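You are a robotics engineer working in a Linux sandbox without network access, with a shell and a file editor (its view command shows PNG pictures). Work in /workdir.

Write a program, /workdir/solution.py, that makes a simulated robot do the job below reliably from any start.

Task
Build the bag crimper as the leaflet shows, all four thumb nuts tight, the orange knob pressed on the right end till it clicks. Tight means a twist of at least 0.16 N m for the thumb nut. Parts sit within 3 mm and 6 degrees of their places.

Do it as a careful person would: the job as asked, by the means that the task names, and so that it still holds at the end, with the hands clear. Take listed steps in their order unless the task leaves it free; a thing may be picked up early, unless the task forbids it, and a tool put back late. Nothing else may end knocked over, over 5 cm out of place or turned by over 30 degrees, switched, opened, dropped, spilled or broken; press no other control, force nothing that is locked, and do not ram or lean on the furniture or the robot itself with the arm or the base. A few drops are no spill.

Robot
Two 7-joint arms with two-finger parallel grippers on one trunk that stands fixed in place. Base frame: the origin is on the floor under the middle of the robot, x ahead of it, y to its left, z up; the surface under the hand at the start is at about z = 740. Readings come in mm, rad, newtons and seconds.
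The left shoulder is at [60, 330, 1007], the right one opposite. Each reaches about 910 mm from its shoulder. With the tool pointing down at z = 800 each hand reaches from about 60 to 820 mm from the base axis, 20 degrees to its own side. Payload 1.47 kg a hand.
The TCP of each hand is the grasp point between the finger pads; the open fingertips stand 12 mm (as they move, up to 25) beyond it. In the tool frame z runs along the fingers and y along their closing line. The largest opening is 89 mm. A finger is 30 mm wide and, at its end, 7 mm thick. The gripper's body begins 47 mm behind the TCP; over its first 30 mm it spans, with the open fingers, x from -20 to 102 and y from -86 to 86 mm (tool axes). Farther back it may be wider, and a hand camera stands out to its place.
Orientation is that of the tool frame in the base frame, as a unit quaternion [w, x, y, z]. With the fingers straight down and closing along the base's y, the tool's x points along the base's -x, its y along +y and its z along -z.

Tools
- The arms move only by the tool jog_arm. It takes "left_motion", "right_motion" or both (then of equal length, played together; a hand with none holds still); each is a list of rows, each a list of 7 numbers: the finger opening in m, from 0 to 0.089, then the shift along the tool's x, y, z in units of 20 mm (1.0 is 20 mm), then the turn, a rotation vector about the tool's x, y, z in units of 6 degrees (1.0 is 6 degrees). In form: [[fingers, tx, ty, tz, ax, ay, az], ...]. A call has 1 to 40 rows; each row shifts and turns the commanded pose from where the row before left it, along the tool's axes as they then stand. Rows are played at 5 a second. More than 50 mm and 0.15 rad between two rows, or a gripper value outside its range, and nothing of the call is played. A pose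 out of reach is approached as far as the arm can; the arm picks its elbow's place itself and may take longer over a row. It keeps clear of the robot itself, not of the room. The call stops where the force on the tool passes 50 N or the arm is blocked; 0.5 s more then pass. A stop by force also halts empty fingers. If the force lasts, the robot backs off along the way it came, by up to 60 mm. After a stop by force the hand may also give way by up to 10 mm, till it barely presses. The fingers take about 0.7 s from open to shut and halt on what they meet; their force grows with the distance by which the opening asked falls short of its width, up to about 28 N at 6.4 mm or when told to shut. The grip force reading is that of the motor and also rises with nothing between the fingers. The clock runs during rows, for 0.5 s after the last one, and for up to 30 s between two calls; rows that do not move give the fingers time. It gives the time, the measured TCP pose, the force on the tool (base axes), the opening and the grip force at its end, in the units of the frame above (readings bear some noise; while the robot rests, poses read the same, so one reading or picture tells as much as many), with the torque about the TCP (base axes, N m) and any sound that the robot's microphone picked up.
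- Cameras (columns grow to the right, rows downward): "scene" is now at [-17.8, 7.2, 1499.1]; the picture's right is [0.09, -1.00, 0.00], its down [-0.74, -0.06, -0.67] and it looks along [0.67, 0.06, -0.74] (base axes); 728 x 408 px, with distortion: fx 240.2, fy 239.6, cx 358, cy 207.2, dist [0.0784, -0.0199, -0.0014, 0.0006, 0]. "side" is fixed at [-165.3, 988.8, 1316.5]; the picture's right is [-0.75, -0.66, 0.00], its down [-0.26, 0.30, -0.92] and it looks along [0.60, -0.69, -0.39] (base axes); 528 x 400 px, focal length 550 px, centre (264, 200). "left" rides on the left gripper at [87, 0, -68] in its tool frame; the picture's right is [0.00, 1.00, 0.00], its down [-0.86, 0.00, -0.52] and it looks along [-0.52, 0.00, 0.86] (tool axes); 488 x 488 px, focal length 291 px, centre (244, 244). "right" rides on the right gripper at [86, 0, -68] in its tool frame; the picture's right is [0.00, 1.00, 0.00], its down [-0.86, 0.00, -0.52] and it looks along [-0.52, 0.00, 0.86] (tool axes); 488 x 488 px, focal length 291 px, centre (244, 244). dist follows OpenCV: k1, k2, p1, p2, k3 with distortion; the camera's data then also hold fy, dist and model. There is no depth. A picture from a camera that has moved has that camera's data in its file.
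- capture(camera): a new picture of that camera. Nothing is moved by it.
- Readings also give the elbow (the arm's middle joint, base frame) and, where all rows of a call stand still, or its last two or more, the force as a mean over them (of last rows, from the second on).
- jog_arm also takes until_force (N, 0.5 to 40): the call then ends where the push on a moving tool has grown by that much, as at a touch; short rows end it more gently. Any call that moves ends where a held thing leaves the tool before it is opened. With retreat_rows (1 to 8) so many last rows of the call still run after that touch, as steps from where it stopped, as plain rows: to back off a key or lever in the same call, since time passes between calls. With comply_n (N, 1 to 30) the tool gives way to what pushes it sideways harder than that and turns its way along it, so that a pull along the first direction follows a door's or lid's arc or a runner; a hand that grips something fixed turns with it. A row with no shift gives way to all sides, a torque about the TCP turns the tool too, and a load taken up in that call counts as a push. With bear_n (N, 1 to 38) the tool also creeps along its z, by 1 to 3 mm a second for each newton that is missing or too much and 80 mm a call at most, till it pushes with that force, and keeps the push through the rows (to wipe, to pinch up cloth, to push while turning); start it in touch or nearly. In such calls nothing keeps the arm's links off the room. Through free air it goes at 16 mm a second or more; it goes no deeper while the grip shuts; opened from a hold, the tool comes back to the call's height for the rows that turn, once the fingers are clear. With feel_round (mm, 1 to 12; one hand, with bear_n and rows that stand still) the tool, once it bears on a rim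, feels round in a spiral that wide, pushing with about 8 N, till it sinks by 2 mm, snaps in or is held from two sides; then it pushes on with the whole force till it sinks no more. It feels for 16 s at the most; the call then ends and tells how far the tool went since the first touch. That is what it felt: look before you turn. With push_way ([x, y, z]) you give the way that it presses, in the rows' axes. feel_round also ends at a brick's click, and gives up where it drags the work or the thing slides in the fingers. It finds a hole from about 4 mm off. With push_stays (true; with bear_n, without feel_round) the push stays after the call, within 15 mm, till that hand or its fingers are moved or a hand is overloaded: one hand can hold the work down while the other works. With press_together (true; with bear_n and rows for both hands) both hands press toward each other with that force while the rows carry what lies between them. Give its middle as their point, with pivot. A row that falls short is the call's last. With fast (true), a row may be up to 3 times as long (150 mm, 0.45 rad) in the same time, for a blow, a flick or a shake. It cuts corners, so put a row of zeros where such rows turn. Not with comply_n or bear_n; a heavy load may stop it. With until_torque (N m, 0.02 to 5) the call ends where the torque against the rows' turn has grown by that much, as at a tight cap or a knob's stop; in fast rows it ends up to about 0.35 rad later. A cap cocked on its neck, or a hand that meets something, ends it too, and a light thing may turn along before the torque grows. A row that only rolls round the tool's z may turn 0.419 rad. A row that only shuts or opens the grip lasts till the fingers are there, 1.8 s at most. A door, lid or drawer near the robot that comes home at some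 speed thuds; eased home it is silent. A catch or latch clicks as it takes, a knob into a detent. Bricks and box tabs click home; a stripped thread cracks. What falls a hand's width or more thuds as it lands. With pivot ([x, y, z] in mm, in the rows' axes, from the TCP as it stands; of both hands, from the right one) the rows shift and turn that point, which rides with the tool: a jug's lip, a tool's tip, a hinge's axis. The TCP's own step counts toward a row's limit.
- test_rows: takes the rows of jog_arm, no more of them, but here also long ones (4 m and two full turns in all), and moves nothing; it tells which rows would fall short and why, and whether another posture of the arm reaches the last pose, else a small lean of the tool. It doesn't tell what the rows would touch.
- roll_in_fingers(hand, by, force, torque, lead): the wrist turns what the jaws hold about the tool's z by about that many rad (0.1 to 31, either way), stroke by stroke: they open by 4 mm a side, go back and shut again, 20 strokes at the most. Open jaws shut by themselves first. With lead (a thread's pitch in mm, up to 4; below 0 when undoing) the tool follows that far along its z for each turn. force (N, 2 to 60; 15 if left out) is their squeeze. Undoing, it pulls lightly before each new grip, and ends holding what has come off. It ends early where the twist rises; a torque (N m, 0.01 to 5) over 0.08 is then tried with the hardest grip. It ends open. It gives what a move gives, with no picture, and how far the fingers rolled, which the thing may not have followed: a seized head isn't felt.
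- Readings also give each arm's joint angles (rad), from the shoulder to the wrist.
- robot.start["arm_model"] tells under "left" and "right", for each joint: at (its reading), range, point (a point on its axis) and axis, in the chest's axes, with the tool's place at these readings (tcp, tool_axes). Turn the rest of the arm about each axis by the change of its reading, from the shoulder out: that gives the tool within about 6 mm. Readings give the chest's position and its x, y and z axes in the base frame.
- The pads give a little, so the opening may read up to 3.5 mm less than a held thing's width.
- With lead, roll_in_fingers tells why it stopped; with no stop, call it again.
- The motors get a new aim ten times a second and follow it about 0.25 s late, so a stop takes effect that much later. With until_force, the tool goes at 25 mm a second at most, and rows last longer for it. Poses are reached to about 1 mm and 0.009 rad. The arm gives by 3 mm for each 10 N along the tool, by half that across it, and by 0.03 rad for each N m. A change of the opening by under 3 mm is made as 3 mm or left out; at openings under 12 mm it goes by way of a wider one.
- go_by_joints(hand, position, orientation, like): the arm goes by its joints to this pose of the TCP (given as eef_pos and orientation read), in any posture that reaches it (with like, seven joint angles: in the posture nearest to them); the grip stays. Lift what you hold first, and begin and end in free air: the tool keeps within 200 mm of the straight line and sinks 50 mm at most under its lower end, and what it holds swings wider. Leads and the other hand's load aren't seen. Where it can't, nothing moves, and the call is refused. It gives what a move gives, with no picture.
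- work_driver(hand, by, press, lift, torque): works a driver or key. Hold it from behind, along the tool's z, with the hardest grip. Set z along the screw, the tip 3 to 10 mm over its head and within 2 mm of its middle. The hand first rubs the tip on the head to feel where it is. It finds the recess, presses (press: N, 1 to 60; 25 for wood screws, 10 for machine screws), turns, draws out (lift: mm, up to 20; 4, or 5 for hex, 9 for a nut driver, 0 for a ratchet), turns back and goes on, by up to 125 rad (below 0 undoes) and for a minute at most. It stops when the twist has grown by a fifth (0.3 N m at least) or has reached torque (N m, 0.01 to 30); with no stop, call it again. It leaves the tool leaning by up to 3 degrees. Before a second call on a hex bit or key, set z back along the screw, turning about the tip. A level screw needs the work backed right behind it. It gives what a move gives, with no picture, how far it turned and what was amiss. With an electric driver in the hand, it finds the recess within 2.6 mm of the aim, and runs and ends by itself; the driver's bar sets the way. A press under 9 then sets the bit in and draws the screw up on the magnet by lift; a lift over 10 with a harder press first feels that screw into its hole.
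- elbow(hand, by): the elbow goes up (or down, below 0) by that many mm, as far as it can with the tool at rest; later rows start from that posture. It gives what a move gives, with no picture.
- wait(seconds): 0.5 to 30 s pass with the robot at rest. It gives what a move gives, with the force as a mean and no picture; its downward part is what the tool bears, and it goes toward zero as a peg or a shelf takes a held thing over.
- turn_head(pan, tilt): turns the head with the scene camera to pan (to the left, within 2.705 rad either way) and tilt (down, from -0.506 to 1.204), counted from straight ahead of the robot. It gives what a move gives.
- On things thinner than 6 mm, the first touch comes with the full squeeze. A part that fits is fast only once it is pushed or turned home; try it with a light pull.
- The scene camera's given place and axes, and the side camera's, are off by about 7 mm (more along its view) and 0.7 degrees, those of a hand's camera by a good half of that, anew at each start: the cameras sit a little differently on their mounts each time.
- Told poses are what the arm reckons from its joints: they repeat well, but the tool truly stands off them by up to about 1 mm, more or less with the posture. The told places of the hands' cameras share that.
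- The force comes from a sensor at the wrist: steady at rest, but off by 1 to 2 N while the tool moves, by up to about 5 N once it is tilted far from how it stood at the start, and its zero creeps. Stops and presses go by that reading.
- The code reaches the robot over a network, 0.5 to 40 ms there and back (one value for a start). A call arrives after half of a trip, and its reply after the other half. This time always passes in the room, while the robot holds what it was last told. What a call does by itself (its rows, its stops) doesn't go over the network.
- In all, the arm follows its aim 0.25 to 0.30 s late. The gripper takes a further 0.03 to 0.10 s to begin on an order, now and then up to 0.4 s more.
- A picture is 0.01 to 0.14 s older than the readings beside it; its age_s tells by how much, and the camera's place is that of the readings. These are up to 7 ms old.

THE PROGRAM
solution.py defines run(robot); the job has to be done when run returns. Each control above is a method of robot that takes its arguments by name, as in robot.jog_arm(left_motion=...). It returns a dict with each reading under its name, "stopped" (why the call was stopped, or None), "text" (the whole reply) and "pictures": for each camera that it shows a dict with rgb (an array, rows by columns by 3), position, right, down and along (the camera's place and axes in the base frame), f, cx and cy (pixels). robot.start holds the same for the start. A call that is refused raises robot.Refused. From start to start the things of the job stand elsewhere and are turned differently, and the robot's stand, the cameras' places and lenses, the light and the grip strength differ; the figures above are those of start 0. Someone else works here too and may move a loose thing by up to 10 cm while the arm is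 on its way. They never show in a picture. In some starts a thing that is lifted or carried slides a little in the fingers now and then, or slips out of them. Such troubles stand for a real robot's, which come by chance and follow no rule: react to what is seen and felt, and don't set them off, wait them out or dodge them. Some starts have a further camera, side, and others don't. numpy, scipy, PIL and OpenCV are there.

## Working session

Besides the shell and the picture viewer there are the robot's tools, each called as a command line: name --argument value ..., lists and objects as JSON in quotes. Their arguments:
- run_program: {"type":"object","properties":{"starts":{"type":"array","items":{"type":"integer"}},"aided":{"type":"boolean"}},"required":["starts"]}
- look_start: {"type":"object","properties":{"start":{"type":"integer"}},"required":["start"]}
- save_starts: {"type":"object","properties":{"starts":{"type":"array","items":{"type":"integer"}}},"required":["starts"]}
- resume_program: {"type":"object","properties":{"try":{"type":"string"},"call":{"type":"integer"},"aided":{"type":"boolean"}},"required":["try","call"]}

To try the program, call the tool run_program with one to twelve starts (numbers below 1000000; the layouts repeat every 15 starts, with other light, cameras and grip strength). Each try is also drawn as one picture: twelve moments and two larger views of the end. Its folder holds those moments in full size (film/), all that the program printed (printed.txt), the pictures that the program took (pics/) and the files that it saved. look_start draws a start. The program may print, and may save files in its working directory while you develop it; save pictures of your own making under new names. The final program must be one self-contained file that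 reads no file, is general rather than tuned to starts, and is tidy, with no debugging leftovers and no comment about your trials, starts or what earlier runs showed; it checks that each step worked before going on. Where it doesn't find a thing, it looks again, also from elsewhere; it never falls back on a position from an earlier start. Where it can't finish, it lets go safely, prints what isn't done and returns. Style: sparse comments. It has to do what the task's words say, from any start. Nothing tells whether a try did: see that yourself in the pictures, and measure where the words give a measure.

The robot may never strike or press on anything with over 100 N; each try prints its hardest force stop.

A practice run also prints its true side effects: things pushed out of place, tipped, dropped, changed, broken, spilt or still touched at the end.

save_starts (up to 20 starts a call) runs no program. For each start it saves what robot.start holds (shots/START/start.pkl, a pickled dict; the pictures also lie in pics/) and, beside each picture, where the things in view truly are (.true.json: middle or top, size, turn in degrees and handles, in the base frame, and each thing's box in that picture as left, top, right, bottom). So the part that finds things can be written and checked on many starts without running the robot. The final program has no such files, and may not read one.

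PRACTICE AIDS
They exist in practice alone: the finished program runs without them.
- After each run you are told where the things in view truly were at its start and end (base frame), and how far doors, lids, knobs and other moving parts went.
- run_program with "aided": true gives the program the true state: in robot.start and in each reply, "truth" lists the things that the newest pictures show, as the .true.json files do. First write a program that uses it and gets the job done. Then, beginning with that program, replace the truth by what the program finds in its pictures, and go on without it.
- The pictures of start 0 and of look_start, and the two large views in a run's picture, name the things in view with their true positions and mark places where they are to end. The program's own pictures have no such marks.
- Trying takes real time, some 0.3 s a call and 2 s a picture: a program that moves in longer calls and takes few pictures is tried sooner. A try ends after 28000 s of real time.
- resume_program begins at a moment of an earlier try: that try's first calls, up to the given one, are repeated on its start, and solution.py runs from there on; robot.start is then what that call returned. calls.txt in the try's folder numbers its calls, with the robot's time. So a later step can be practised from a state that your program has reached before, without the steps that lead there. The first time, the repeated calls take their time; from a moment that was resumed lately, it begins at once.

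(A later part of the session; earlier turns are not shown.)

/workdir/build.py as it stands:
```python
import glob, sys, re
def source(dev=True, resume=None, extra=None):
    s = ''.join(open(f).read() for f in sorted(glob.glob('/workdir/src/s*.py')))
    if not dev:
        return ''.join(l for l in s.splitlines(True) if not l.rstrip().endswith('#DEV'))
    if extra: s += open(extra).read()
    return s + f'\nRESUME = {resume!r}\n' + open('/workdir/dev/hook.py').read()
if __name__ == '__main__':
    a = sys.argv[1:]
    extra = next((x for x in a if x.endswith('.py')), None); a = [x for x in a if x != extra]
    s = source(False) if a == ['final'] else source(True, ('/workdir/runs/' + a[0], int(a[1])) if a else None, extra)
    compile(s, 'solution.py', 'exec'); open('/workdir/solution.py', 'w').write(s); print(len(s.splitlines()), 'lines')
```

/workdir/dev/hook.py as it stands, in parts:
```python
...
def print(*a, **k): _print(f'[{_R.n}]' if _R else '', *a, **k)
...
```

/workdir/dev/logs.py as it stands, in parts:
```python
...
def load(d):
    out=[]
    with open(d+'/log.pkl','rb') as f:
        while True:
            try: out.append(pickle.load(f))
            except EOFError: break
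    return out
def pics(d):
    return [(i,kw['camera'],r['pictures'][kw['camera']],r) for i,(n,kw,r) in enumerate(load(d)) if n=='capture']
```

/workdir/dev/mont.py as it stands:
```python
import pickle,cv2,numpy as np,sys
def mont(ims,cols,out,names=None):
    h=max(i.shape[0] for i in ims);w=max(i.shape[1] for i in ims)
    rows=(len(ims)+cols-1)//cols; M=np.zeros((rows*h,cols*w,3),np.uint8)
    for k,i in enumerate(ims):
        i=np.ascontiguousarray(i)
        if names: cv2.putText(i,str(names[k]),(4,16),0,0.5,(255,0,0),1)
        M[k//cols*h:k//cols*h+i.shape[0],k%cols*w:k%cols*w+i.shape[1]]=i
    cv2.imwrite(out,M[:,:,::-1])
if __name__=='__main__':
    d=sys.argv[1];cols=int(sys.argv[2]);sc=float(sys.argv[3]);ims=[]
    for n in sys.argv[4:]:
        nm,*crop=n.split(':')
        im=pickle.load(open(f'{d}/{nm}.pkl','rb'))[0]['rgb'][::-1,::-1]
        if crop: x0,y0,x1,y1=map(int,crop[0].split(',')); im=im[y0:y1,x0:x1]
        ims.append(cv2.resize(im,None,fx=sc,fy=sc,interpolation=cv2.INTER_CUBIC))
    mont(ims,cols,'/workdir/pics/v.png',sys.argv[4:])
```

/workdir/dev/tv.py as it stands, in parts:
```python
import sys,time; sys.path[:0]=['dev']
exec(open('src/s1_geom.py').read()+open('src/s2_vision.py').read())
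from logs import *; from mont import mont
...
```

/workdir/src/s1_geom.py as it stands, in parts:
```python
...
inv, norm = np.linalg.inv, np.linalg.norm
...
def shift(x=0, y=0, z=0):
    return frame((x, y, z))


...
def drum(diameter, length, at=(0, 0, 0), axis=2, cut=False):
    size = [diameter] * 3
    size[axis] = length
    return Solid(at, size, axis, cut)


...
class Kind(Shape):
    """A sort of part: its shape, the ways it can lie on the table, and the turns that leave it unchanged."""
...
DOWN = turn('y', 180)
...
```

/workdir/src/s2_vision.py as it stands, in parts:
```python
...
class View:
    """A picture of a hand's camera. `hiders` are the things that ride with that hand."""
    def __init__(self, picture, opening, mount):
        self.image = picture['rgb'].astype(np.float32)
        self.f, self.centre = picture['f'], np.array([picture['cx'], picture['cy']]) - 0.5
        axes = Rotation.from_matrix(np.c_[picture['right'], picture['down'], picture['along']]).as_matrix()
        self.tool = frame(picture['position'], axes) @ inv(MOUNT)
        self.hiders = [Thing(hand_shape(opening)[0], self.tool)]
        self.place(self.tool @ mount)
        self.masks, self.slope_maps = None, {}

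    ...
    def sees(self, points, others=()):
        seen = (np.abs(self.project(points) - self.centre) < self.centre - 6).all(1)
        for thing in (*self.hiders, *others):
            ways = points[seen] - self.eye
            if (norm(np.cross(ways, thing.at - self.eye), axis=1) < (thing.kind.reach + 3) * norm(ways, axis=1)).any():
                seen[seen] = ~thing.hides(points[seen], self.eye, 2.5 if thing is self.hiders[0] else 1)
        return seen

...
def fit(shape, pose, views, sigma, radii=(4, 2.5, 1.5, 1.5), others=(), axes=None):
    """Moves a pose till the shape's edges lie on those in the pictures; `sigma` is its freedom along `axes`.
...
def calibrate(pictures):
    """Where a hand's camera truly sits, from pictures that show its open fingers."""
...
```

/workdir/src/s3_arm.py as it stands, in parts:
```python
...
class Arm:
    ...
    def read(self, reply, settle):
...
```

```bash
cd /workdir && cat dev/hook.py dev/replay.py dev/env.py dev/logs.py dev/x3.py; ls runs dev; cat runs/009_start9/printed.txt | cut -c1-170 | tail -70
```

```text
# ================= dev only
import pickle as _pk, time as _time, os as _os, traceback as _tb
np.set_printoptions(suppress=True, linewidth=200)
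_SHOWN = []
def SHOW(job, view):
    pass
class _End(BaseException): pass
class _Rec:
    def __init__(s, robot, replay=(), live=True):
        s.r = robot; s.replay = list(replay); s.live = live; s.n = 0; s.t = 0
        s.start = s.replay[0][2] if s.replay else robot.start
        s.Refused = robot.Refused
        s.f = open('log.pkl' if live else _os.devnull, 'wb'); _pk.dump(('start', {}, s.start), s.f)
    def __getattr__(s, name):
        def call(**kw):
            s.n += 1
            if s.n < len(s.replay):
                nm, _, r = s.replay[s.n]
                if nm != name: print('REPLAY DIVERGED at', s.n, nm, name); raise _End()
            elif not s.live: print('REPLAY END; next', name); raise _End()
            else:
                try: r = getattr(s.r, name)(**kw)
                except s.Refused as e: r = 'refused: ' + str(e)
            _pk.dump((name, kw, r), s.f); s.f.flush()
            if isinstance(r, str): raise s.Refused(r)
            s.t = r.get('t', s.t)
            return r
        return call
_print = print
_R = None
def print(*a, **k): _print(f'[{_R.n}]' if _R else '', *a, **k)
_run = run
def run(robot, replay=(), live=True):
    global _R
    if RESUME and live:
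        replay = []
        with open(RESUME[0] + '/log.pkl', 'rb') as f:
            for _ in range(RESUME[1] + 1): replay.append(_pk.load(f))
    _R = _Rec(robot, replay, live); t0 = _time.time(); c0 = _time.process_time()
    try: _run(_R)
    except _End: pass
    except Exception: print(_tb.format_exc()[-1200:])
    print('END sim', _R.t, 'real', round(_time.time() - t0), 'cpu', round(_time.process_time() - c0))
"""python dev/replay.py RUN [calls to show as n or n:x0,y0,x1,y1:k ...]"""
import sys; sys.path[:0]=['/workdir','/workdir/dev']
import build, logs, mont as _m
_a=sys.argv[1:]; _extra=next((x for x in _a if x.endswith('.py')),None); _a=[x for x in _a if x!=_extra]
exec(compile(build.source(extra=_extra),'sol','exec'))
_want={int(a.split(':')[0]):a.split(':')[1:] for a in _a[1:]}; _ims={}
def draw(view,things,k=1,box=None):
    im=cv2.resize(np.uint8(view.image),None,fx=k,fy=k,interpolation=cv2.INTER_CUBIC)
    hid=view.hiders
    for t in things+hid[1:]:
        view.hiders=[h for h in hid if h is not t]
        for u in view.outline(t.kind,t.pose,[o for o in things if o is not t])[1]:
            x,y=np.int32(np.round((u+.5)*k-.5)); im[y,x]=(0,255,0) if t in things else (255,0,255)
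    view.hiders=hid
    if box: x0,y0,x1,y1=[int(int(v)*k) for v in box.split(',')]; im=im[y0:y1,x0:x1]
    return im
def SHOW(job,view):
    n=getattr(view,'n',_R.n)
    if n in _want:
        o=_want[n]; _ims[n]=draw(view,job.things(),float(o[1]) if len(o)>1 else 1,o[0] if o else None)
class _Robot:
    class Refused(Exception): pass
_L=logs.load('/workdir/runs/'+_a[0])
if _want: _L=_L[:max(_want)+1]
run(_Robot,_L,False)
if _ims: _m.mont(list(_ims.values()),min(3,len(_ims)),'/workdir/pics/v.png',list(_ims))
import sys,time; sys.path[:0]=['/workdir','/workdir/dev']
import build, logs
from mont import mont
exec(compile(build.source(),'sol','exec'))
import pickle
def load(d):
    out=[]
    with open(d+'/log.pkl','rb') as f:
        while True:
            try: out.append(pickle.load(f))
            except EOFError: break
    return out
def pics(d):
    return [(i,kw['camera'],r['pictures'][kw['camera']],r) for i,(n,kw,r) in enumerate(load(d)) if n=='capture']
def say(arm,tag):
    extra=[l for l in arm.text.splitlines() if not l.startswith(('left','right','chest','head'))]
    print(tag, arm.pose[:3,3].round(1), arm.force, arm.torque, arm.opening, ' | '.join(extra)[:330])
def run(robot):
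    arm=Arm(robot,'right'); arm.asked=0
    say(arm,'start')
    for i in range(3):
        arm.play(arm.still(2), bear_n=8, feel_round=4); say(arm,'feel')
        if arm.pose[2,3]<860: break
    try: robot.capture(camera='right')
    except Exception: pass
dev:
ba.py
ba0.pkl
ba1.pkl
ba2.pkl
ba2.py
ba3.py
col.py
env.py
fing.py
fing2.py
hook.py
kin.py
lib0.py
logs.py
mont.py
rec.py
replay.py
t1.py
t2.py
t3.py
t4.py
t5.py
tb.py
tc.py
tv.py
tv1.py
tv2.py
vis0.py
x1.py
x2.py
x3.py
x4.py
x5.py

runs:
002_start0
003_start0
004_start0
005_start9
006_start14
006_start7
007_start14
008_start14
009_start14
009_start9
010_start9
[18] mount [4.9 3.  3.2] [-0.03 -0.   -0.12]
[18]    found base [624. -41. 740.] -82 [-0.  0.  1.] 0.87
[18]    found base [630. -40. 740.] -83 [-0. -0.  1.] 0.8
[18]    found base [629. -40. 740.] -83 [-0.  0.  1.] 0.88
[22] leaflet 154 176 [863. -54. 862.] [ 0.87  0.02 -0.49] [-203. -203.  196.  200.] 226.37168477539063
[22]    found pink roller [ 644. -342.  764.] 172 [-0. -0.  1.] 0.86
[22]    found long axle roller [ 650. -278.  764.] 172 [ 0. -0.  1.] 0.85
[22]    found bridge [ 835. -492.  747.] 66 [ 0. -0.  1.] 0.99
[22]    found feed block [ 374. -272.  762.] 169 [-0.  0.  1.] 0.99
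[22]    found knob [ 434. -460.  752.] 0 [-0.  0.  1.] 1.0
[22]    found double bearing [555. 132. 755.] 94 [0. 0. 1.] 0.8
[22]    found double bearing [455. 298. 755.] 85 [0. 0. 1.] 0.83
[22]    found bearing cover [539. 355. 749.] 20 [0. 0. 1.] 0.89
[22]    found lower bearing [466. 106. 755.] 146 [-0. -0.  1.] 0.89
[22]    found lower bearing [430. -81. 755.] 10 [0. 0. 1.] 0.99
[22]    found spring sleeve [492. 414. 750.] 0 [-0.  0.  1.] 0.81
[22]    found spring sleeve [413. -39. 750.] 0 [0. 0. 1.] 1.0
[22]    found thumb nut [653. 148. 751.] 0 [-0.  0.  1.] 0.82
[22]    found thumb nut [632. 318. 750.] 0 [-0. -0.  1.] 0.84
[22]    found thumb nut [711. 266. 750.] 0 [-0.  0.  1.] 0.83
[22]    lost knob [ 434. -460.  752.] [np.float64(0.0), np.float64(0.0)]
[22]    lost double bearing [455. 298. 755.] [np.float64(0.0), np.float64(0.0), np.float64(0.82)]
[22]    lost thumb nut [653. 148. 751.] [np.float64(0.82), np.float64(0.75), np.float64(0.0), np.float64(0.8)]
[22]    found knob [ 434. -460.  752.] 0 [-0.  0.  1.] 1.0
[22]    found double bearing [455. 298. 755.] 85 [0. 0. 1.] 0.83
[22]    found thumb nut [653. 148. 751.] 0 [-0.  0.  1.] 0.82
[22]    found bearing cover [623. 427. 749.] -82 [0. 1. 0.] 0.86
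[22]  pulls [[85.0, -6.0], [-85.0, 50.0]] [[-161.0, -24.0], [-80.0, 27.0]] end [463.84 -79.02  -1.81] ['lower bearing', 'spring sleeve'] 2
[24]  take right spring sleeve [410. -40. 750.] slant 0 open 27.0 load [ 0. -0. 18.]
[30]    load 0.83 [-2.4 -0.  19.7] change [-2.4 -0.   1.7] [-0.  -0.6 -0. ] open 18.0
[30]  set down spring sleeve [360.   0. 750.] slant 1
[33]    stop stopped in row 12 (right hand): the force on the tool changed by as much as was asked; the [0.4 0.  0.7] [ 0.2  0.1 -0.3]
[36]  pulls [[85.0, -6.0], [-85.0, 50.0]] [[-161.0, -24.0], [-80.0, 27.0]] end [463.84 -79.02  -1.81] ['lower bearing'] 1
[39]  take right lower bearing [428. -83. 755.] slant 0 open 42.0 load [ 0.  0. 20.]
[45]    load 0.97 [-0.6  0.  19.9] change [-0.6  0.  -0.1] [ 0.   0.1 -0. ] open 18.0
[45]  set down lower bearing [340.  80. 755.] slant 0
[48]    stop stopped in row 12 (right hand): the force on the tool changed by as much as was asked; the [ 0.  -0.3  0.7] [-0.3 -0.1 -2.2]
[51]  pulls [[85.0, -6.0], [-85.0, 50.0]] [[-161.0, -24.0], [-80.0, 27.0]] end [463.84 -79.02  -1.81] [] 0
[53]    base fit 0.92 [627.8 -39.5 740.7] [0.04 0.03 0.  ] -82.55
[57]    pulled right 0 [6.3 3.3 0. ] [-0.01 -0.02 -0.01] 8.0 [-1.8 -2.2  1.3]
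[62]    base fit 0.92 [534.5 -81.5 740.1] [0.02 0.01 0.  ] -128.1
[62]    base [535. -81. 740.] -128 expected 525 -79 -123
[62]  pulls [[-85.0, 50.0], [85.0, 50.0]] [[-100.0, 28.0], [0.0, 0.0]] end [453.2  -84.85  -1.87] [] 0
[64]    base fit 0.91 [533.6 -80.4 739.8] [0.14 0.03 0.  ] -128.3
[68]    pulled right 0 [ 5.5  4.8 -0.4] [-0.01 -0.03  0.03] 7.6 [-1.4 -2.   0.6]
[73]    base fit 0.95 [455.9 -78.9 739.7] [0.11 0.02 0.  ] -108.0
[73]    base [456. -79. 740.] -108 expected 453 -85 -107
[73] SLOT lower bearing at -85, 22
[76]  take left lower bearing [466. 107. 755.] slant 0 open 42.0 load [ 0.  0. 20.]
[83]    load 0.84 [-1. -0. 23.] change [-1. -0.  3.] [ 0.  -0.2 -0. ] open 18.0
[83]    base fit 0.86 [456.  -79.2 738.5] [ 0.2  -0.03  0.  ] -107.87
[85]    load 0.85 [-1.1 -0.  23.1] change [-0. -0.  0.] [ 0.  0. -0.] open 18.0
[85]    base fit 0.81 [455.4 -79.4 737.9] [ 0.24 -0.05  0.  ] -107.86
[85]    off [-0.4  0.5 -0.4] drop 12
[86]    in [-0.7 -0.2 -0.5] [ 0.5 -0.3  0.3]
[87]    stop stopped in row 5 (left hand): the force on the tool changed by as much as was asked; the c [0.1 0.  0.6] [  0.4   0.4 -89.4]
[88]    stop stopped in row 3 (left hand): the force on the tool changed by as much as was asked; the c [-0.2  0.3  0.4] [ 0.1  0.  -3. ]
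[88]    down [-0.2  0.3  0.4] [   0.2    0.  -104.7]
[93]    base fit 0.7 [455.6 -79.4 737.6] [ 0.26 -0.06  0.  ] -107.78
[93]    seated 0.0 [ 2.3  0.3 -2.8]
[93] SLOT lower bearing at 85, 22
[96]  take right lower bearing [341.  81. 755.] slant 0 open 42.0 load [ 0. -0. 20.]
[103]    load 0.91 [-0.5  0.1 19.5] change [-0.5  0.1 -0.5] [ 0.  -0.   0.1] open 18.0
[103]    base fit 0.83 [457.5 -79.1 738.1] [ 0.25 -0.01  0.  ] -108.05
[105]    load 0.95 [-0.4  0.1 19.4] change [ 0.1  0.  -0.1] [0. 0. 0.] open 18.0
[105]    base fit 0.85 [457.1 -79.9 738.8] [0.24 0.03 0.  ] -107.97
[105]    off [ 0.6 -0.4  0.4] drop 12
[106]    stop stopped in row 8 (right hand): the force on the tool changed by as much as was asked; the  [-0.5  0.  -0.1] [  0.4  -0.4 -11.4]
[106] Not done: the lower bearing at 85, 22 did not go in
[106] END sim 188.5 real 530 cpu 42
```

View /workdir/start0/pics/000_scene.png

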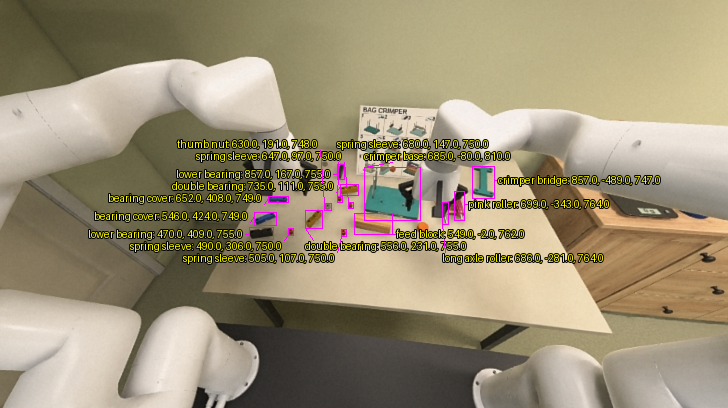

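```bash
cd /workdir && ls pics | head -50; ls runs/010_start9 runs/010_start9/* | head -40; cat runs/010_start9/printed.txt | cut -c1-400; tail -5 runs/010_start9/calls.txt | cut -c1-300
```

```text
base_009_start14.pkl
base_009_start9.pkl
sheet.png
v.png
runs/010_start9/calls.txt
runs/010_start9/film.png
runs/010_start9/log.pkl
runs/010_start9/printed.txt
runs/010_start9/solution.py

runs/010_start9:
calls.txt
film
film.png
log.pkl
pics
printed.txt
solution.py

runs/010_start9/film:
00_0s.png
01_12s.png
02_31s.png
03_71s.png
04_82s.png
05_96s.png
06_107s.png
07_122s.png
08_139s.png
09_169s.png
10_188s.png
11_200s.png

runs/010_start9/pics:
132_right.json
132_right.png
[0] start [ 451.9 -168.1  912.9] [-0.5  0.  -0.1] [-0.01  0.09  0.02] 18.0 t: 188.5 | stopped in row 8 (right hand): the force on the tool changed by as much as was asked; the commanded pose now lies on the row's line, as far along as the tool got
[1] feel [ 450.2 -168.   832.6] [ 0.7  0.3 -0.2] [-0.03  0.11  0.01] 18.0 t: 200.1 | the right tool went since the first touch: [-1.7, -0.1, -64.9]
[2] END sim 200.1 real 27 cpu 0
104 186.2 s jog_arm
105 186.2 s capture
106 188.5 s jog_arm
107 200.1 s jog_arm
108 200.1 s capture
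```

```bash
cd /workdir && ls runs/009_start9/pics | head -40; ls runs/002_start0/pics runs/003_start0/pics runs/004_start0/pics | grep png | tr '\n' ' '; cat dev/mont.py
```

```text
000_left.json
000_left.png
000_right.json
000_right.png
000_scene.json
000_scene.png
000_side.json
000_side.png
004_left.json
004_left.png
006_left.json
006_left.png
008_left.json
008_left.png
011_left.json
011_left.png
014_right.json
014_right.png
017_right.json
017_right.png
019_right.json
019_right.png
021_right.json
021_right.png
024_right.json
024_right.png
026_right.json
026_right.png
029_right.json
029_right.png
036_right.json
036_right.png
048_right.json
048_right.png
055_right.json
055_right.png
066_right.json
066_right.png
076_right.json
076_right.png
000_left.png 000_right.png 000_scene.png 000_side.png 002_right.png 004_right.png 006_right.png 009_right.png 000_left.png 000_right.png 000_scene.png 000_side.png 007_left.png 010_left.png 013_left.png 015_left.png 017_left.png 019_left.png 022_left.png 026_right.png 028_right.png 031_right.png 033_right.png 035_right.png 039_left.png 042_left.png 045_left.png 048_left.png 049_right.png 000_left.png 000_right.png 000_scene.png 000_side.png 004_left.png 006_left.png 009_left.png 011_left.png 014_left.png 016_left.png 019_left.png 021_left.png 025_left.png 028_left.png 030_left.png 034_left.png 037_left.png 040_left.png 044_left.png 047_left.png 053_right.png 056_right.png 058_right.png 061_right.png 063_right.png 066_right.png 068_right.png 070_right.png 076_left.png 078_left.png 082_left.png 084_left.png 086_left.png import pickle,cv2,numpy as np,sys
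def mont(ims,cols,out,names=None):
    h=max(i.shape[0] for i in ims);w=max(i.shape[1] for i in ims)
    rows=(len(ims)+cols-1)//cols; M=np.zeros((rows*h,cols*w,3),np.uint8)
    for k,i in enumerate(ims):
        i=np.ascontiguousarray(i)
        if names: cv2.putText(i,str(names[k]),(4,16),0,0.5,(255,0,0),1)
        M[k//cols*h:k//cols*h+i.shape[0],k%cols*w:k%cols*w+i.shape[1]]=i
    cv2.imwrite(out,M[:,:,::-1])
if __name__=='__main__':
    d=sys.argv[1];cols=int(sys.argv[2]);sc=float(sys.argv[3]);ims=[]
    for n in sys.argv[4:]:
        nm,*crop=n.split(':')
        im=pickle.load(open(f'{d}/{nm}.pkl','rb'))[0]['rgb'][::-1,::-1]
        if crop: x0,y0,x1,y1=map(int,crop[0].split(',')); im=im[y0:y1,x0:x1]
        ims.append(cv2.resize(im,None,fx=sc,fy=sc,interpolation=cv2.INTER_CUBIC))
    mont(ims,cols,'/workdir/pics/v.png',sys.argv[4:])
```

View /workdir/pics/sheet.png

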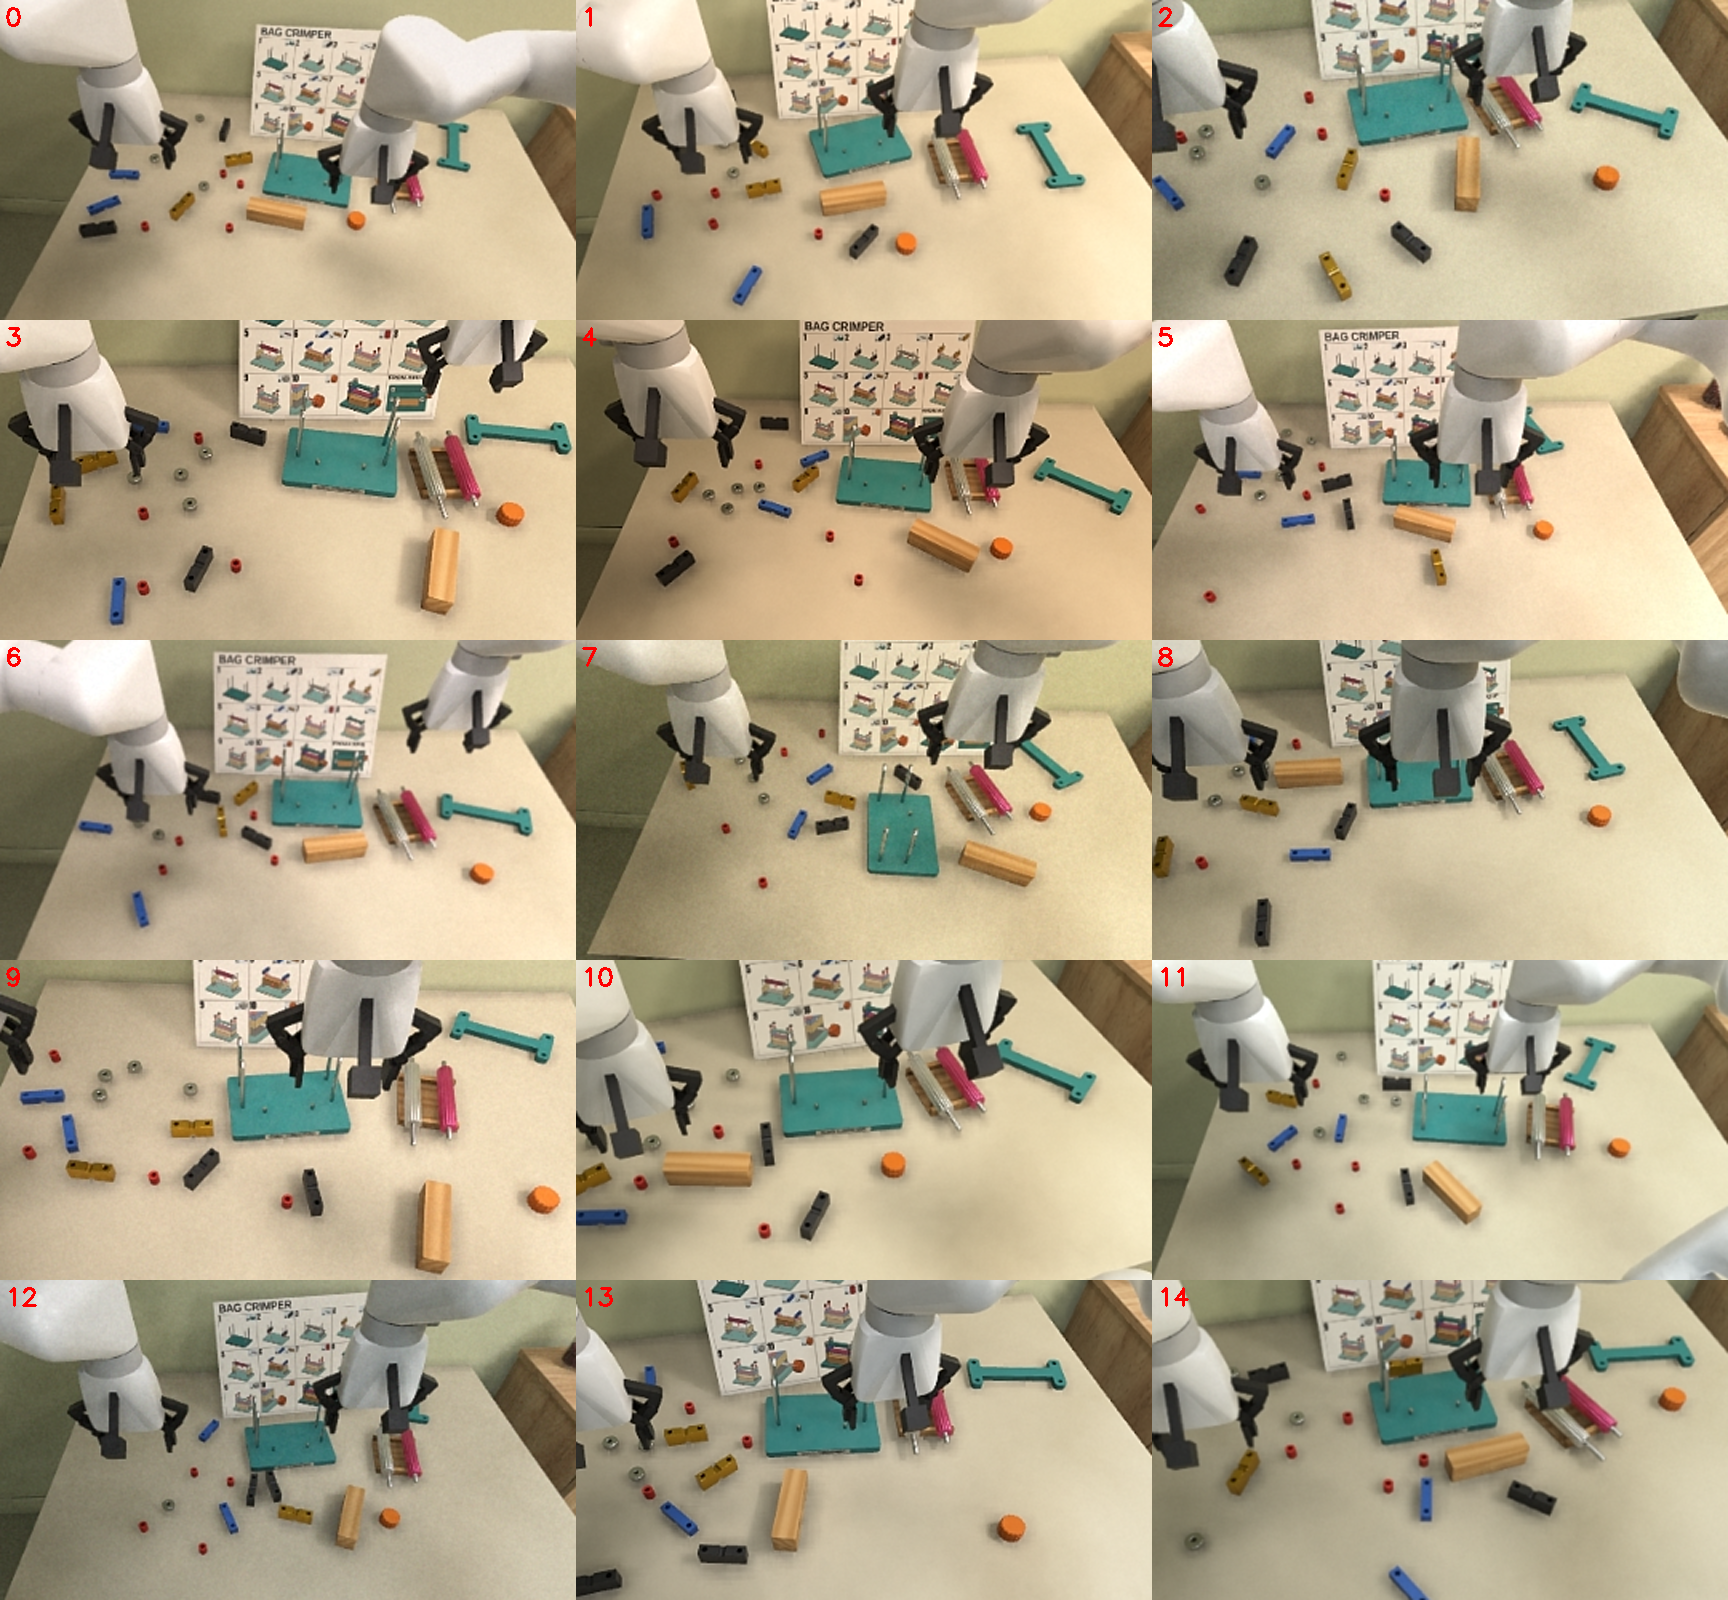

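```bash
cd /workdir && python dev/replay.py 009_start9 24:170,130,320,280:4 30:170,170,320,320:4 85:120,150,370,450:2 | tail -2
```

```text
[86] REPLAY END; next jog_arm
[86] END sim 154.0 real 35 cpu 35
```

View /workdir/pics/v.png

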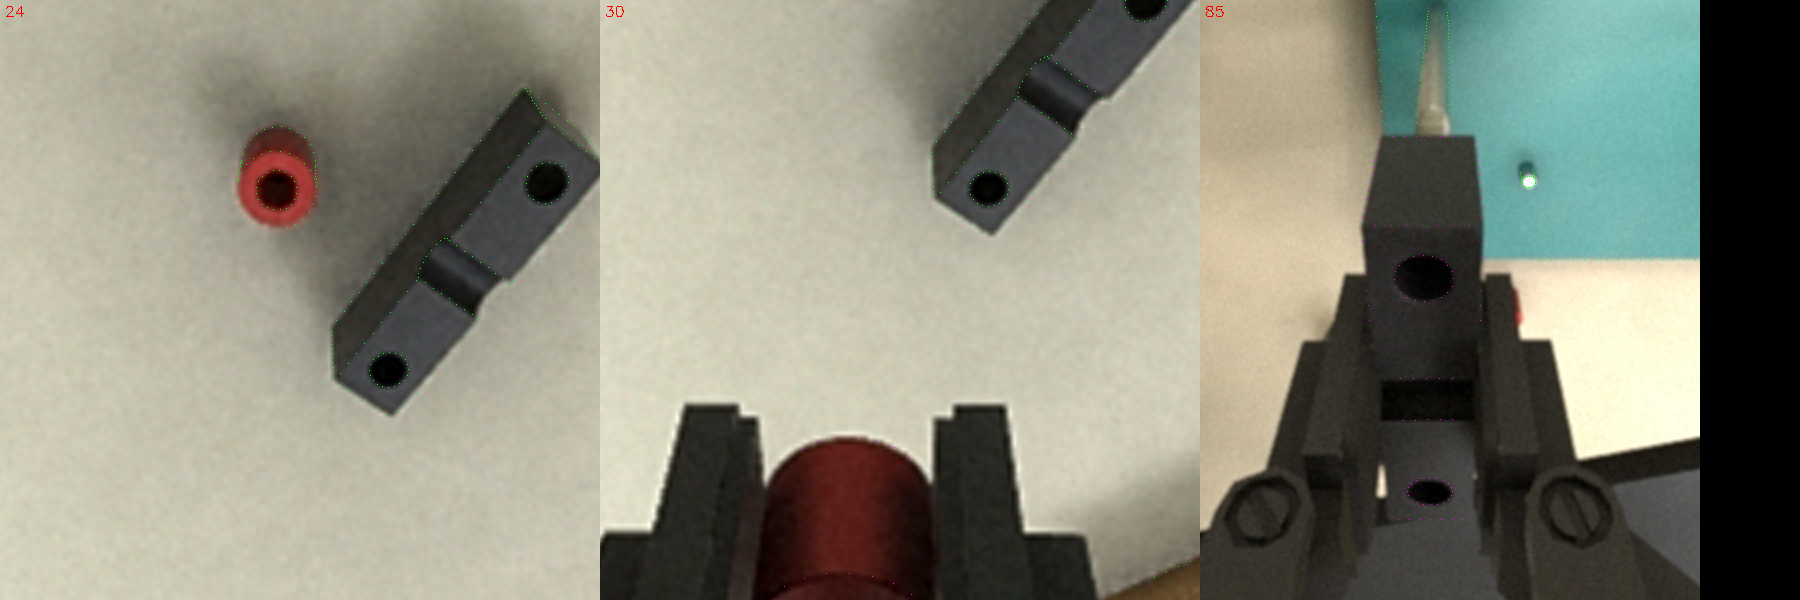

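```bash
cd /workdir && cat > dev/t6.py <<'E'
exec(open('/workdir/dev/env.py').read())
ims=[]
for run_,n,arm in (('009_start9',30,'right'),):
    L=logs.load('/workdir/runs/'+run_)
    p=L[n][2]['pictures'][arm]; im=np.float32(p['rgb'][260:400,180:310])
    im=np.uint8(255*(im/255)**0.5)
    ims.append(cv2.resize(im,None,fx=5,fy=5,interpolation=cv2.INTER_CUBIC))
L=logs.load('/workdir/runs/009_start14')
import re
for l in open('/workdir/runs/009_start14/printed.txt'):
    if 'take' in l or 'load' in l or 'stop' in l: print(l[:150].rstrip())
mont(ims,2,'/workdir/pics/v.png')
E
python dev/t6.py
```

```text
 [24]  take right spring sleeve [487. -91. 750.] slant 0 open 42.0 load [-0.  0. 18.]
 [30]    load 0.74 [-8.7 -0.  29.1] change [-8.7 -0.  11.1] [-0.   6.6  0. ] open 17.6
 [39]  take right spring sleeve [ 529. -162.  750.] slant 0 open 27.0 load [ 0.  0. 18.]
 [45]    load 0.71 [-1.9  0.  20.5] change [-1.9  0.   2.5] [ 0.  11.5 -0. ] open 17.6
 [48]    stop stopped in row 12 (right hand): the force on the tool changed by as much as was asked; the [-0.1  0.2  0.3] [-0.4 -0.  -2. ]
 [54]  take right bearing cover [ 449. -148.  749.] slant 0 open 42.0 load [ 0.  0. 19.]
 [60]    load 0.99 [-0.   0.  20.1] change [-0.   0.   1.1] [ 0.  -0.5 -0. ] open 17.9
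 [63]    stop stopped in row 12 (right hand): the force on the tool changed by as much as was asked; the [0.5 0.  0.5] [ 0.3 -0.1 -1.6]
 [69]  take left spring sleeve [597.  65. 750.] slant 0 open 42.0 load [ 0.  0. 18.]
 [75]    load 0.83 [-3.7  0.  22. ] change [-3.7  0.   4. ] [ 0.  -0.7  0. ] open 17.6
 [85]  take right spring sleeve [655. -46. 750.] slant 0 open 42.0 load [ 0.  0. 18.]
 [91]    load 0.71 [-8.3 -0.  28.9] change [-8.3 -0.  10.9] [-0.   6.8  0. ] open 17.6
 [94]    stop stopped in row 4 (right hand): the force on the tool changed by as much as was asked; the  [ 0.2  0.3 -0.2] [  0.2   0.6 -19.7]
 [123]  take left lower bearing [795.  91. 755.] slant 45 open 42.0 load [-4.4 -0.  19.1]
 [129]    load 0.91 [-5.7 -0.  20. ] change [-1.3 -0.   0.9] [-0.  -0.1  0. ] open 17.9
 [138]  take left lower bearing [681. 180. 755.] slant 0 open 42.0 load [ 0.  0. 20.]
 [145]    load 0.94 [-1.4  0.  20.8] change [-1.4  0.   0.8] [ 0.  -0.3 -0. ] open 17.9
 [147]    load 0.92 [-1.4  0.  20.8] change [ 0.  0. -0.] [ 0.  0. -0.] open 17.9
 [149]    stop stopped in row 4 (left hand): the force on the tool changed by as much as was asked; the c [-0.8  0.9  0.2] [ -0.4   0.2 -90.9]
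 [150]    stop stopped in row 3 (left hand): the force on the tool changed by as much as was asked; the c [-0.5  0.7  0.6] [ 0.3  0.  -3.3]
 [174]  take right lower bearing [ 414. -319.  755.] slant 0 open 42.0 load [-0.  0. 20.]
 [179]    stop stopped in row 7 (right hand): the held thing left the tool; the commanded pose is now the [-0.1  0.1 -0.3] [ 0.4 -0.1  0.4]
```

View /workdir/pics/v.png

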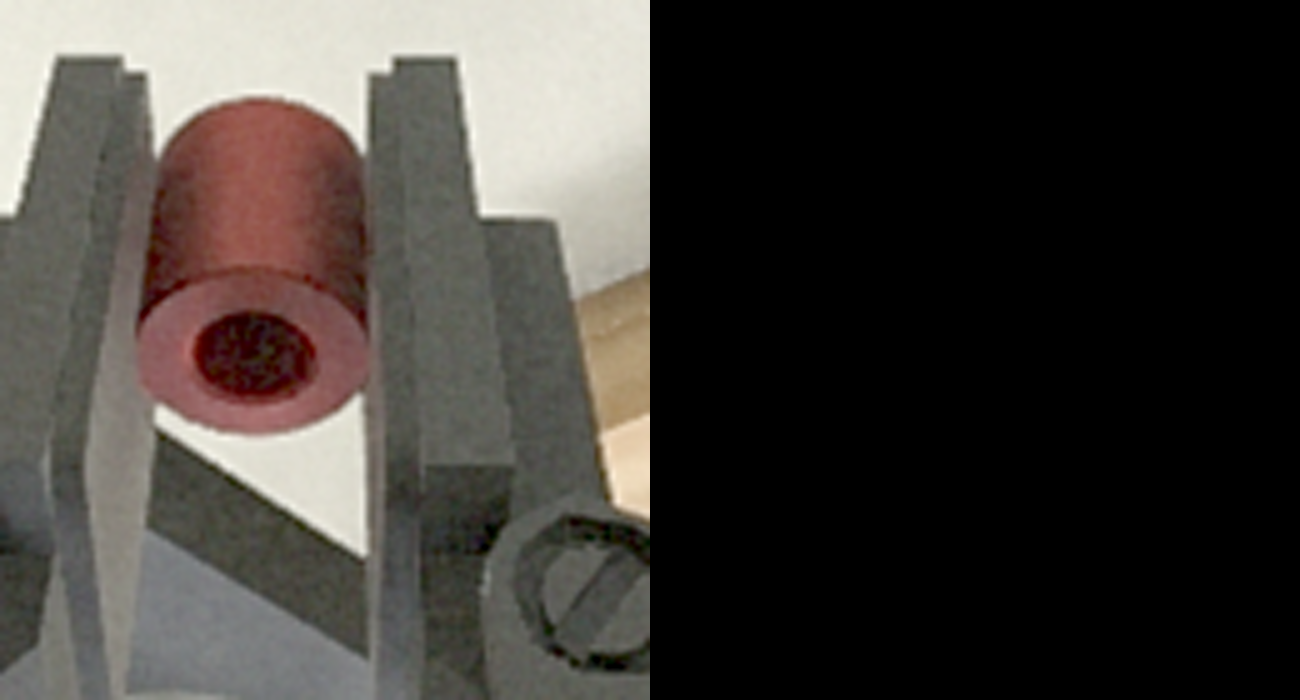

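```bash
cd /workdir && python - <<'E'
import re
s=open('src/s2_vision.py').read()
s=s.replace("self.masks, self.slope_maps = None, {}","self.masks, self.slope_maps, self.finger_margin = None, {}, 2.5")
s=s.replace("2.5 if thing is self.hiders[0] else 1)","self.finger_margin if thing is self.hiders[0] else 1)")
open('src/s2_vision.py','w').write(s)
E
grep -h mount runs/009_start*/printed.txt
cat > dev/t6.py <<'E'
exec(open('/workdir/dev/env.py').read())
V=[]
for run_,ns in (('009_start9',[30]),('009_start14',[30,45,75,91])):
    P=logs.pics('/workdir/runs/'+run_)
    M={a:calibrate([p for i,c,p,r in P if c==a][:4]) for a in ('left','right')}
    for i,c,p,r in P:
        if i in ns:
            v=View(p,r[c+'_opening'],M[c]); v.finger_margin=0.3; V.append(v)
for D,H,B in ((18,20,9.2),(17.8,19.4,9.8),(17.6,19.4,9.8),(17.6,19.2,9.6),(17.8,19,9.6)):
    K=Kind('s','red',4,[drum(D,H),drum(B,H,cut=True)])
    out=[]
    for v in V:
        ax=v.tool@shift(z=18)
        p,sh,n=fit(K,ax@DOWN,[v],(10,.1,10,.1,.1,.1),(5,3,2,1.5,1.5),axes=ax)
        out.append(f'{(inv(v.tool)@p)[[0,2],3].round(1)} {sh:.2f} {n}')
    print(D,H,B,*out)
E
python dev/t6.py
```

```text
[18] mount [-2.9  0.   1.3] [-0.01 -0.01  0.06]
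[18] mount [ 1.4 -2.2  4.2] [ 0.02 -0.07 -0.11]
[18] mount [ 3.7 -2.6  5.7] [0.01 0.03 0.05]
[18] mount [4.9 3.  3.2] [-0.03 -0.   -0.12]Traceback (most recent call last):
  File "/workdir/dev/t6.py", line 8, in <module>
    v=View(p,r[c+'_opening'],M[c]); v.finger_margin=0.3; V.append(v)
             ~^^^^^^^^^^^^^^
KeyError: 'right_opening'
```

```bash
cd /workdir && sed -i "s/r\[c+'_opening'\]/17.8/" dev/t6.py && python dev/t6.py
```

```text
 18 20 9.2 [-2.4 19.8] 0.86 57 [-1.9 21.2] 0.71 59 [-1.6 20.6] 0.75 59 [-3.8 22.1] 0.82 60 [-1.4 20.9] 0.83 59
 17.8 19.4 9.8 [-0.9 18.2] 0.66 56 [ 0.7 18.4] 0.81 57 [ 0.9 17.8] 0.82 56 [-2.  20.2] 0.72 58 [ 1.1 18.1] 0.82 57
 17.6 19.4 9.8 [ 0.1 16.8] 0.84 63 [ 1.1 18. ] 0.95 55 [ 1.3 17.5] 0.91 56 [-1.1 19.2] 0.79 57 [ 1.6 17.7] 0.89 55
 17.6 19.2 9.6 [-0.2 17.4] 0.76 63 [ 1.8 17.4] 0.82 55 [ 1.3 17.6] 0.84 58 [-1.  19.2] 0.75 56 [ 2.3 17. ] 0.84 55
 17.8 19 9.6 [-0.2 17.4] 0.70 56 [ 2.  17.1] 0.73 55 [ 1.9 16.9] 0.67 55 [-1.2 19.4] 0.71 58 [ 2.4 16.8] 0.73 55
```

```bash
cd /workdir && sed -n 1,107p runs/009_start9/calls.txt | awk '{printf "%s:%s:%s ", $1,$2,substr($4,1,3)} END{print ""}'; python - <<'E'
import sys; sys.path[:0]=['dev']
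import logs
L=logs.load('runs/009_start9')
print(L[80][2]['text'][:1500]); print(L[80][2].keys()); print(L[83][2].keys())
E
```

```text
1:3.0:go_ 2:6.4:go_ 3:6.4:cap 4:8.7:go_ 5:8.7:cap 6:10.3:go_ 7:10.3:cap 8:12.4:go_ 9:12.5:cap 10:14.5:go_ 11:15.8:go_ 12:15.8:cap 13:18.1:go_ 14:18.1:cap 15:19.9:go_ 16:19.9:cap 17:22.4:go_ 18:22.4:cap 19:31.1:go_ 20:31.1:cap 21:32.2:go_ 22:32.2:cap 23:59.2:go_ 24:59.2:cap 25:62.7:jog 26:65.2:jog 27:66.2:jog 28:67.6:jog 29:69.5:jog 30:69.5:cap 31:70.8:go_ 32:72.8:jog 33:76.0:jog 34:77.0:jog 35:78.4:jog 36:80.3:jog 37:82.2:jog 38:83.3:go_ 39:83.3:cap 40:87.1:jog 41:89.7:jog 42:90.8:jog 43:92.2:jog 44:94.1:jog 45:94.1:cap 46:95.6:go_ 47:97.6:jog 48:100.8:jog 49:101.7:jog 50:103.1:jog 51:104.8:jog 52:106.9:go_ 53:106.9:cap 54:108.0:jog 55:109.9:jog 56:111.1:jog 57:115.8:jog 58:116.6:jog 59:117.5:jog 60:118.7:jog 61:119.8:jog 62:119.8:cap 63:122.4:go_ 64:122.4:cap 65:123.5:jog 66:125.4:jog 67:127.0:jog 68:130.1:jog 69:130.9:jog 70:131.8:jog 71:133.0:jog 72:134.1:jog 73:134.2:cap 74:136.2:go_ 75:138.8:go_ 76:138.8:cap 77:143.1:jog 78:145.6:jog 79:146.8:jog 80:148.1:jog 81:150.1:jog 82:152.2:go_ 83:152.2:cap 84:154.0:jog 85:154.0:cap 86:157.1:jog 87:158.5:jog 88:159.7:jog 89:160.7:jog 90:162.0:jog 91:163.0:jog 92:164.2:jog 93:164.2:cap 94:168.8:go_ 95:171.3:go_ 96:171.4:cap 97:175.1:jog 98:177.7:jog 99:178.8:jog 100:180.2:jog 101:182.1:jog 102:184.4:go_ 103:184.4:cap 104:186.2:jog 105:186.2:cap 106:188.5:jog 
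t: 148.1
left_eef_pos: [466.3, 108.1, 799.4]
left_orientation: [-0.001, 0.955, -0.297, -0.001]
left_contact_force: [-0.3, -0.2, -0.4]
left_torque: [0.05, -0.05, 0.0]
left_opening: 18.0
left_grip_force: 27.8
left_joint angles: [0.485, 0.251, 0.016, 2.262, -0.009, 0.634, -0.098]
left_elbow: [168.9, 271.9, 1278.1]
right_eef_pos: [329.0, -460.6, 1016.4]
right_orientation: [-0.001, 1.0, 0.002, -0.001]
right_contact_force: [0.3, 0.1, -0.1]
right_torque: [-0.02, 0.05, 0.0]
right_opening: 88.8
right_grip_force: 0.0
right_joint angles: [-0.459, -0.62, 0.005, 2.449, 0.003, 1.314, -0.459]
right_elbow: [-53.9, -272.9, 1276.2]
left joints allow a turn about the tool's z of: [3.665, -3.316]
chest position: [-0.2, -0.0, 1007.0]
chest axes: [[1.0, 0.0, 0.0], [0.0, 1.0, 0.0], [0.0, 0.0, 1.0]]
head pan, tilt: [0.024, 0.941]
dict_keys(['stopped', 'text', 't', 'left_eef_pos', 'left_orientation', 'left_contact_force', 'left_torque', 'left_opening', 'left_grip_force', 'left_joint angles', 'left_elbow', 'right_eef_pos', 'right_orientation', 'right_contact_force', 'right_torque', 'right_opening', 'right_grip_force', 'right_joint angles', 'right_elbow', "left joints allow a turn about the tool's z of", 'chest position', 'chest axes', 'head pan, tilt', 'truth', 'pictures'])
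dict_keys(['stopped', 'text', 'taken', 'truth', 'pictures'])
```

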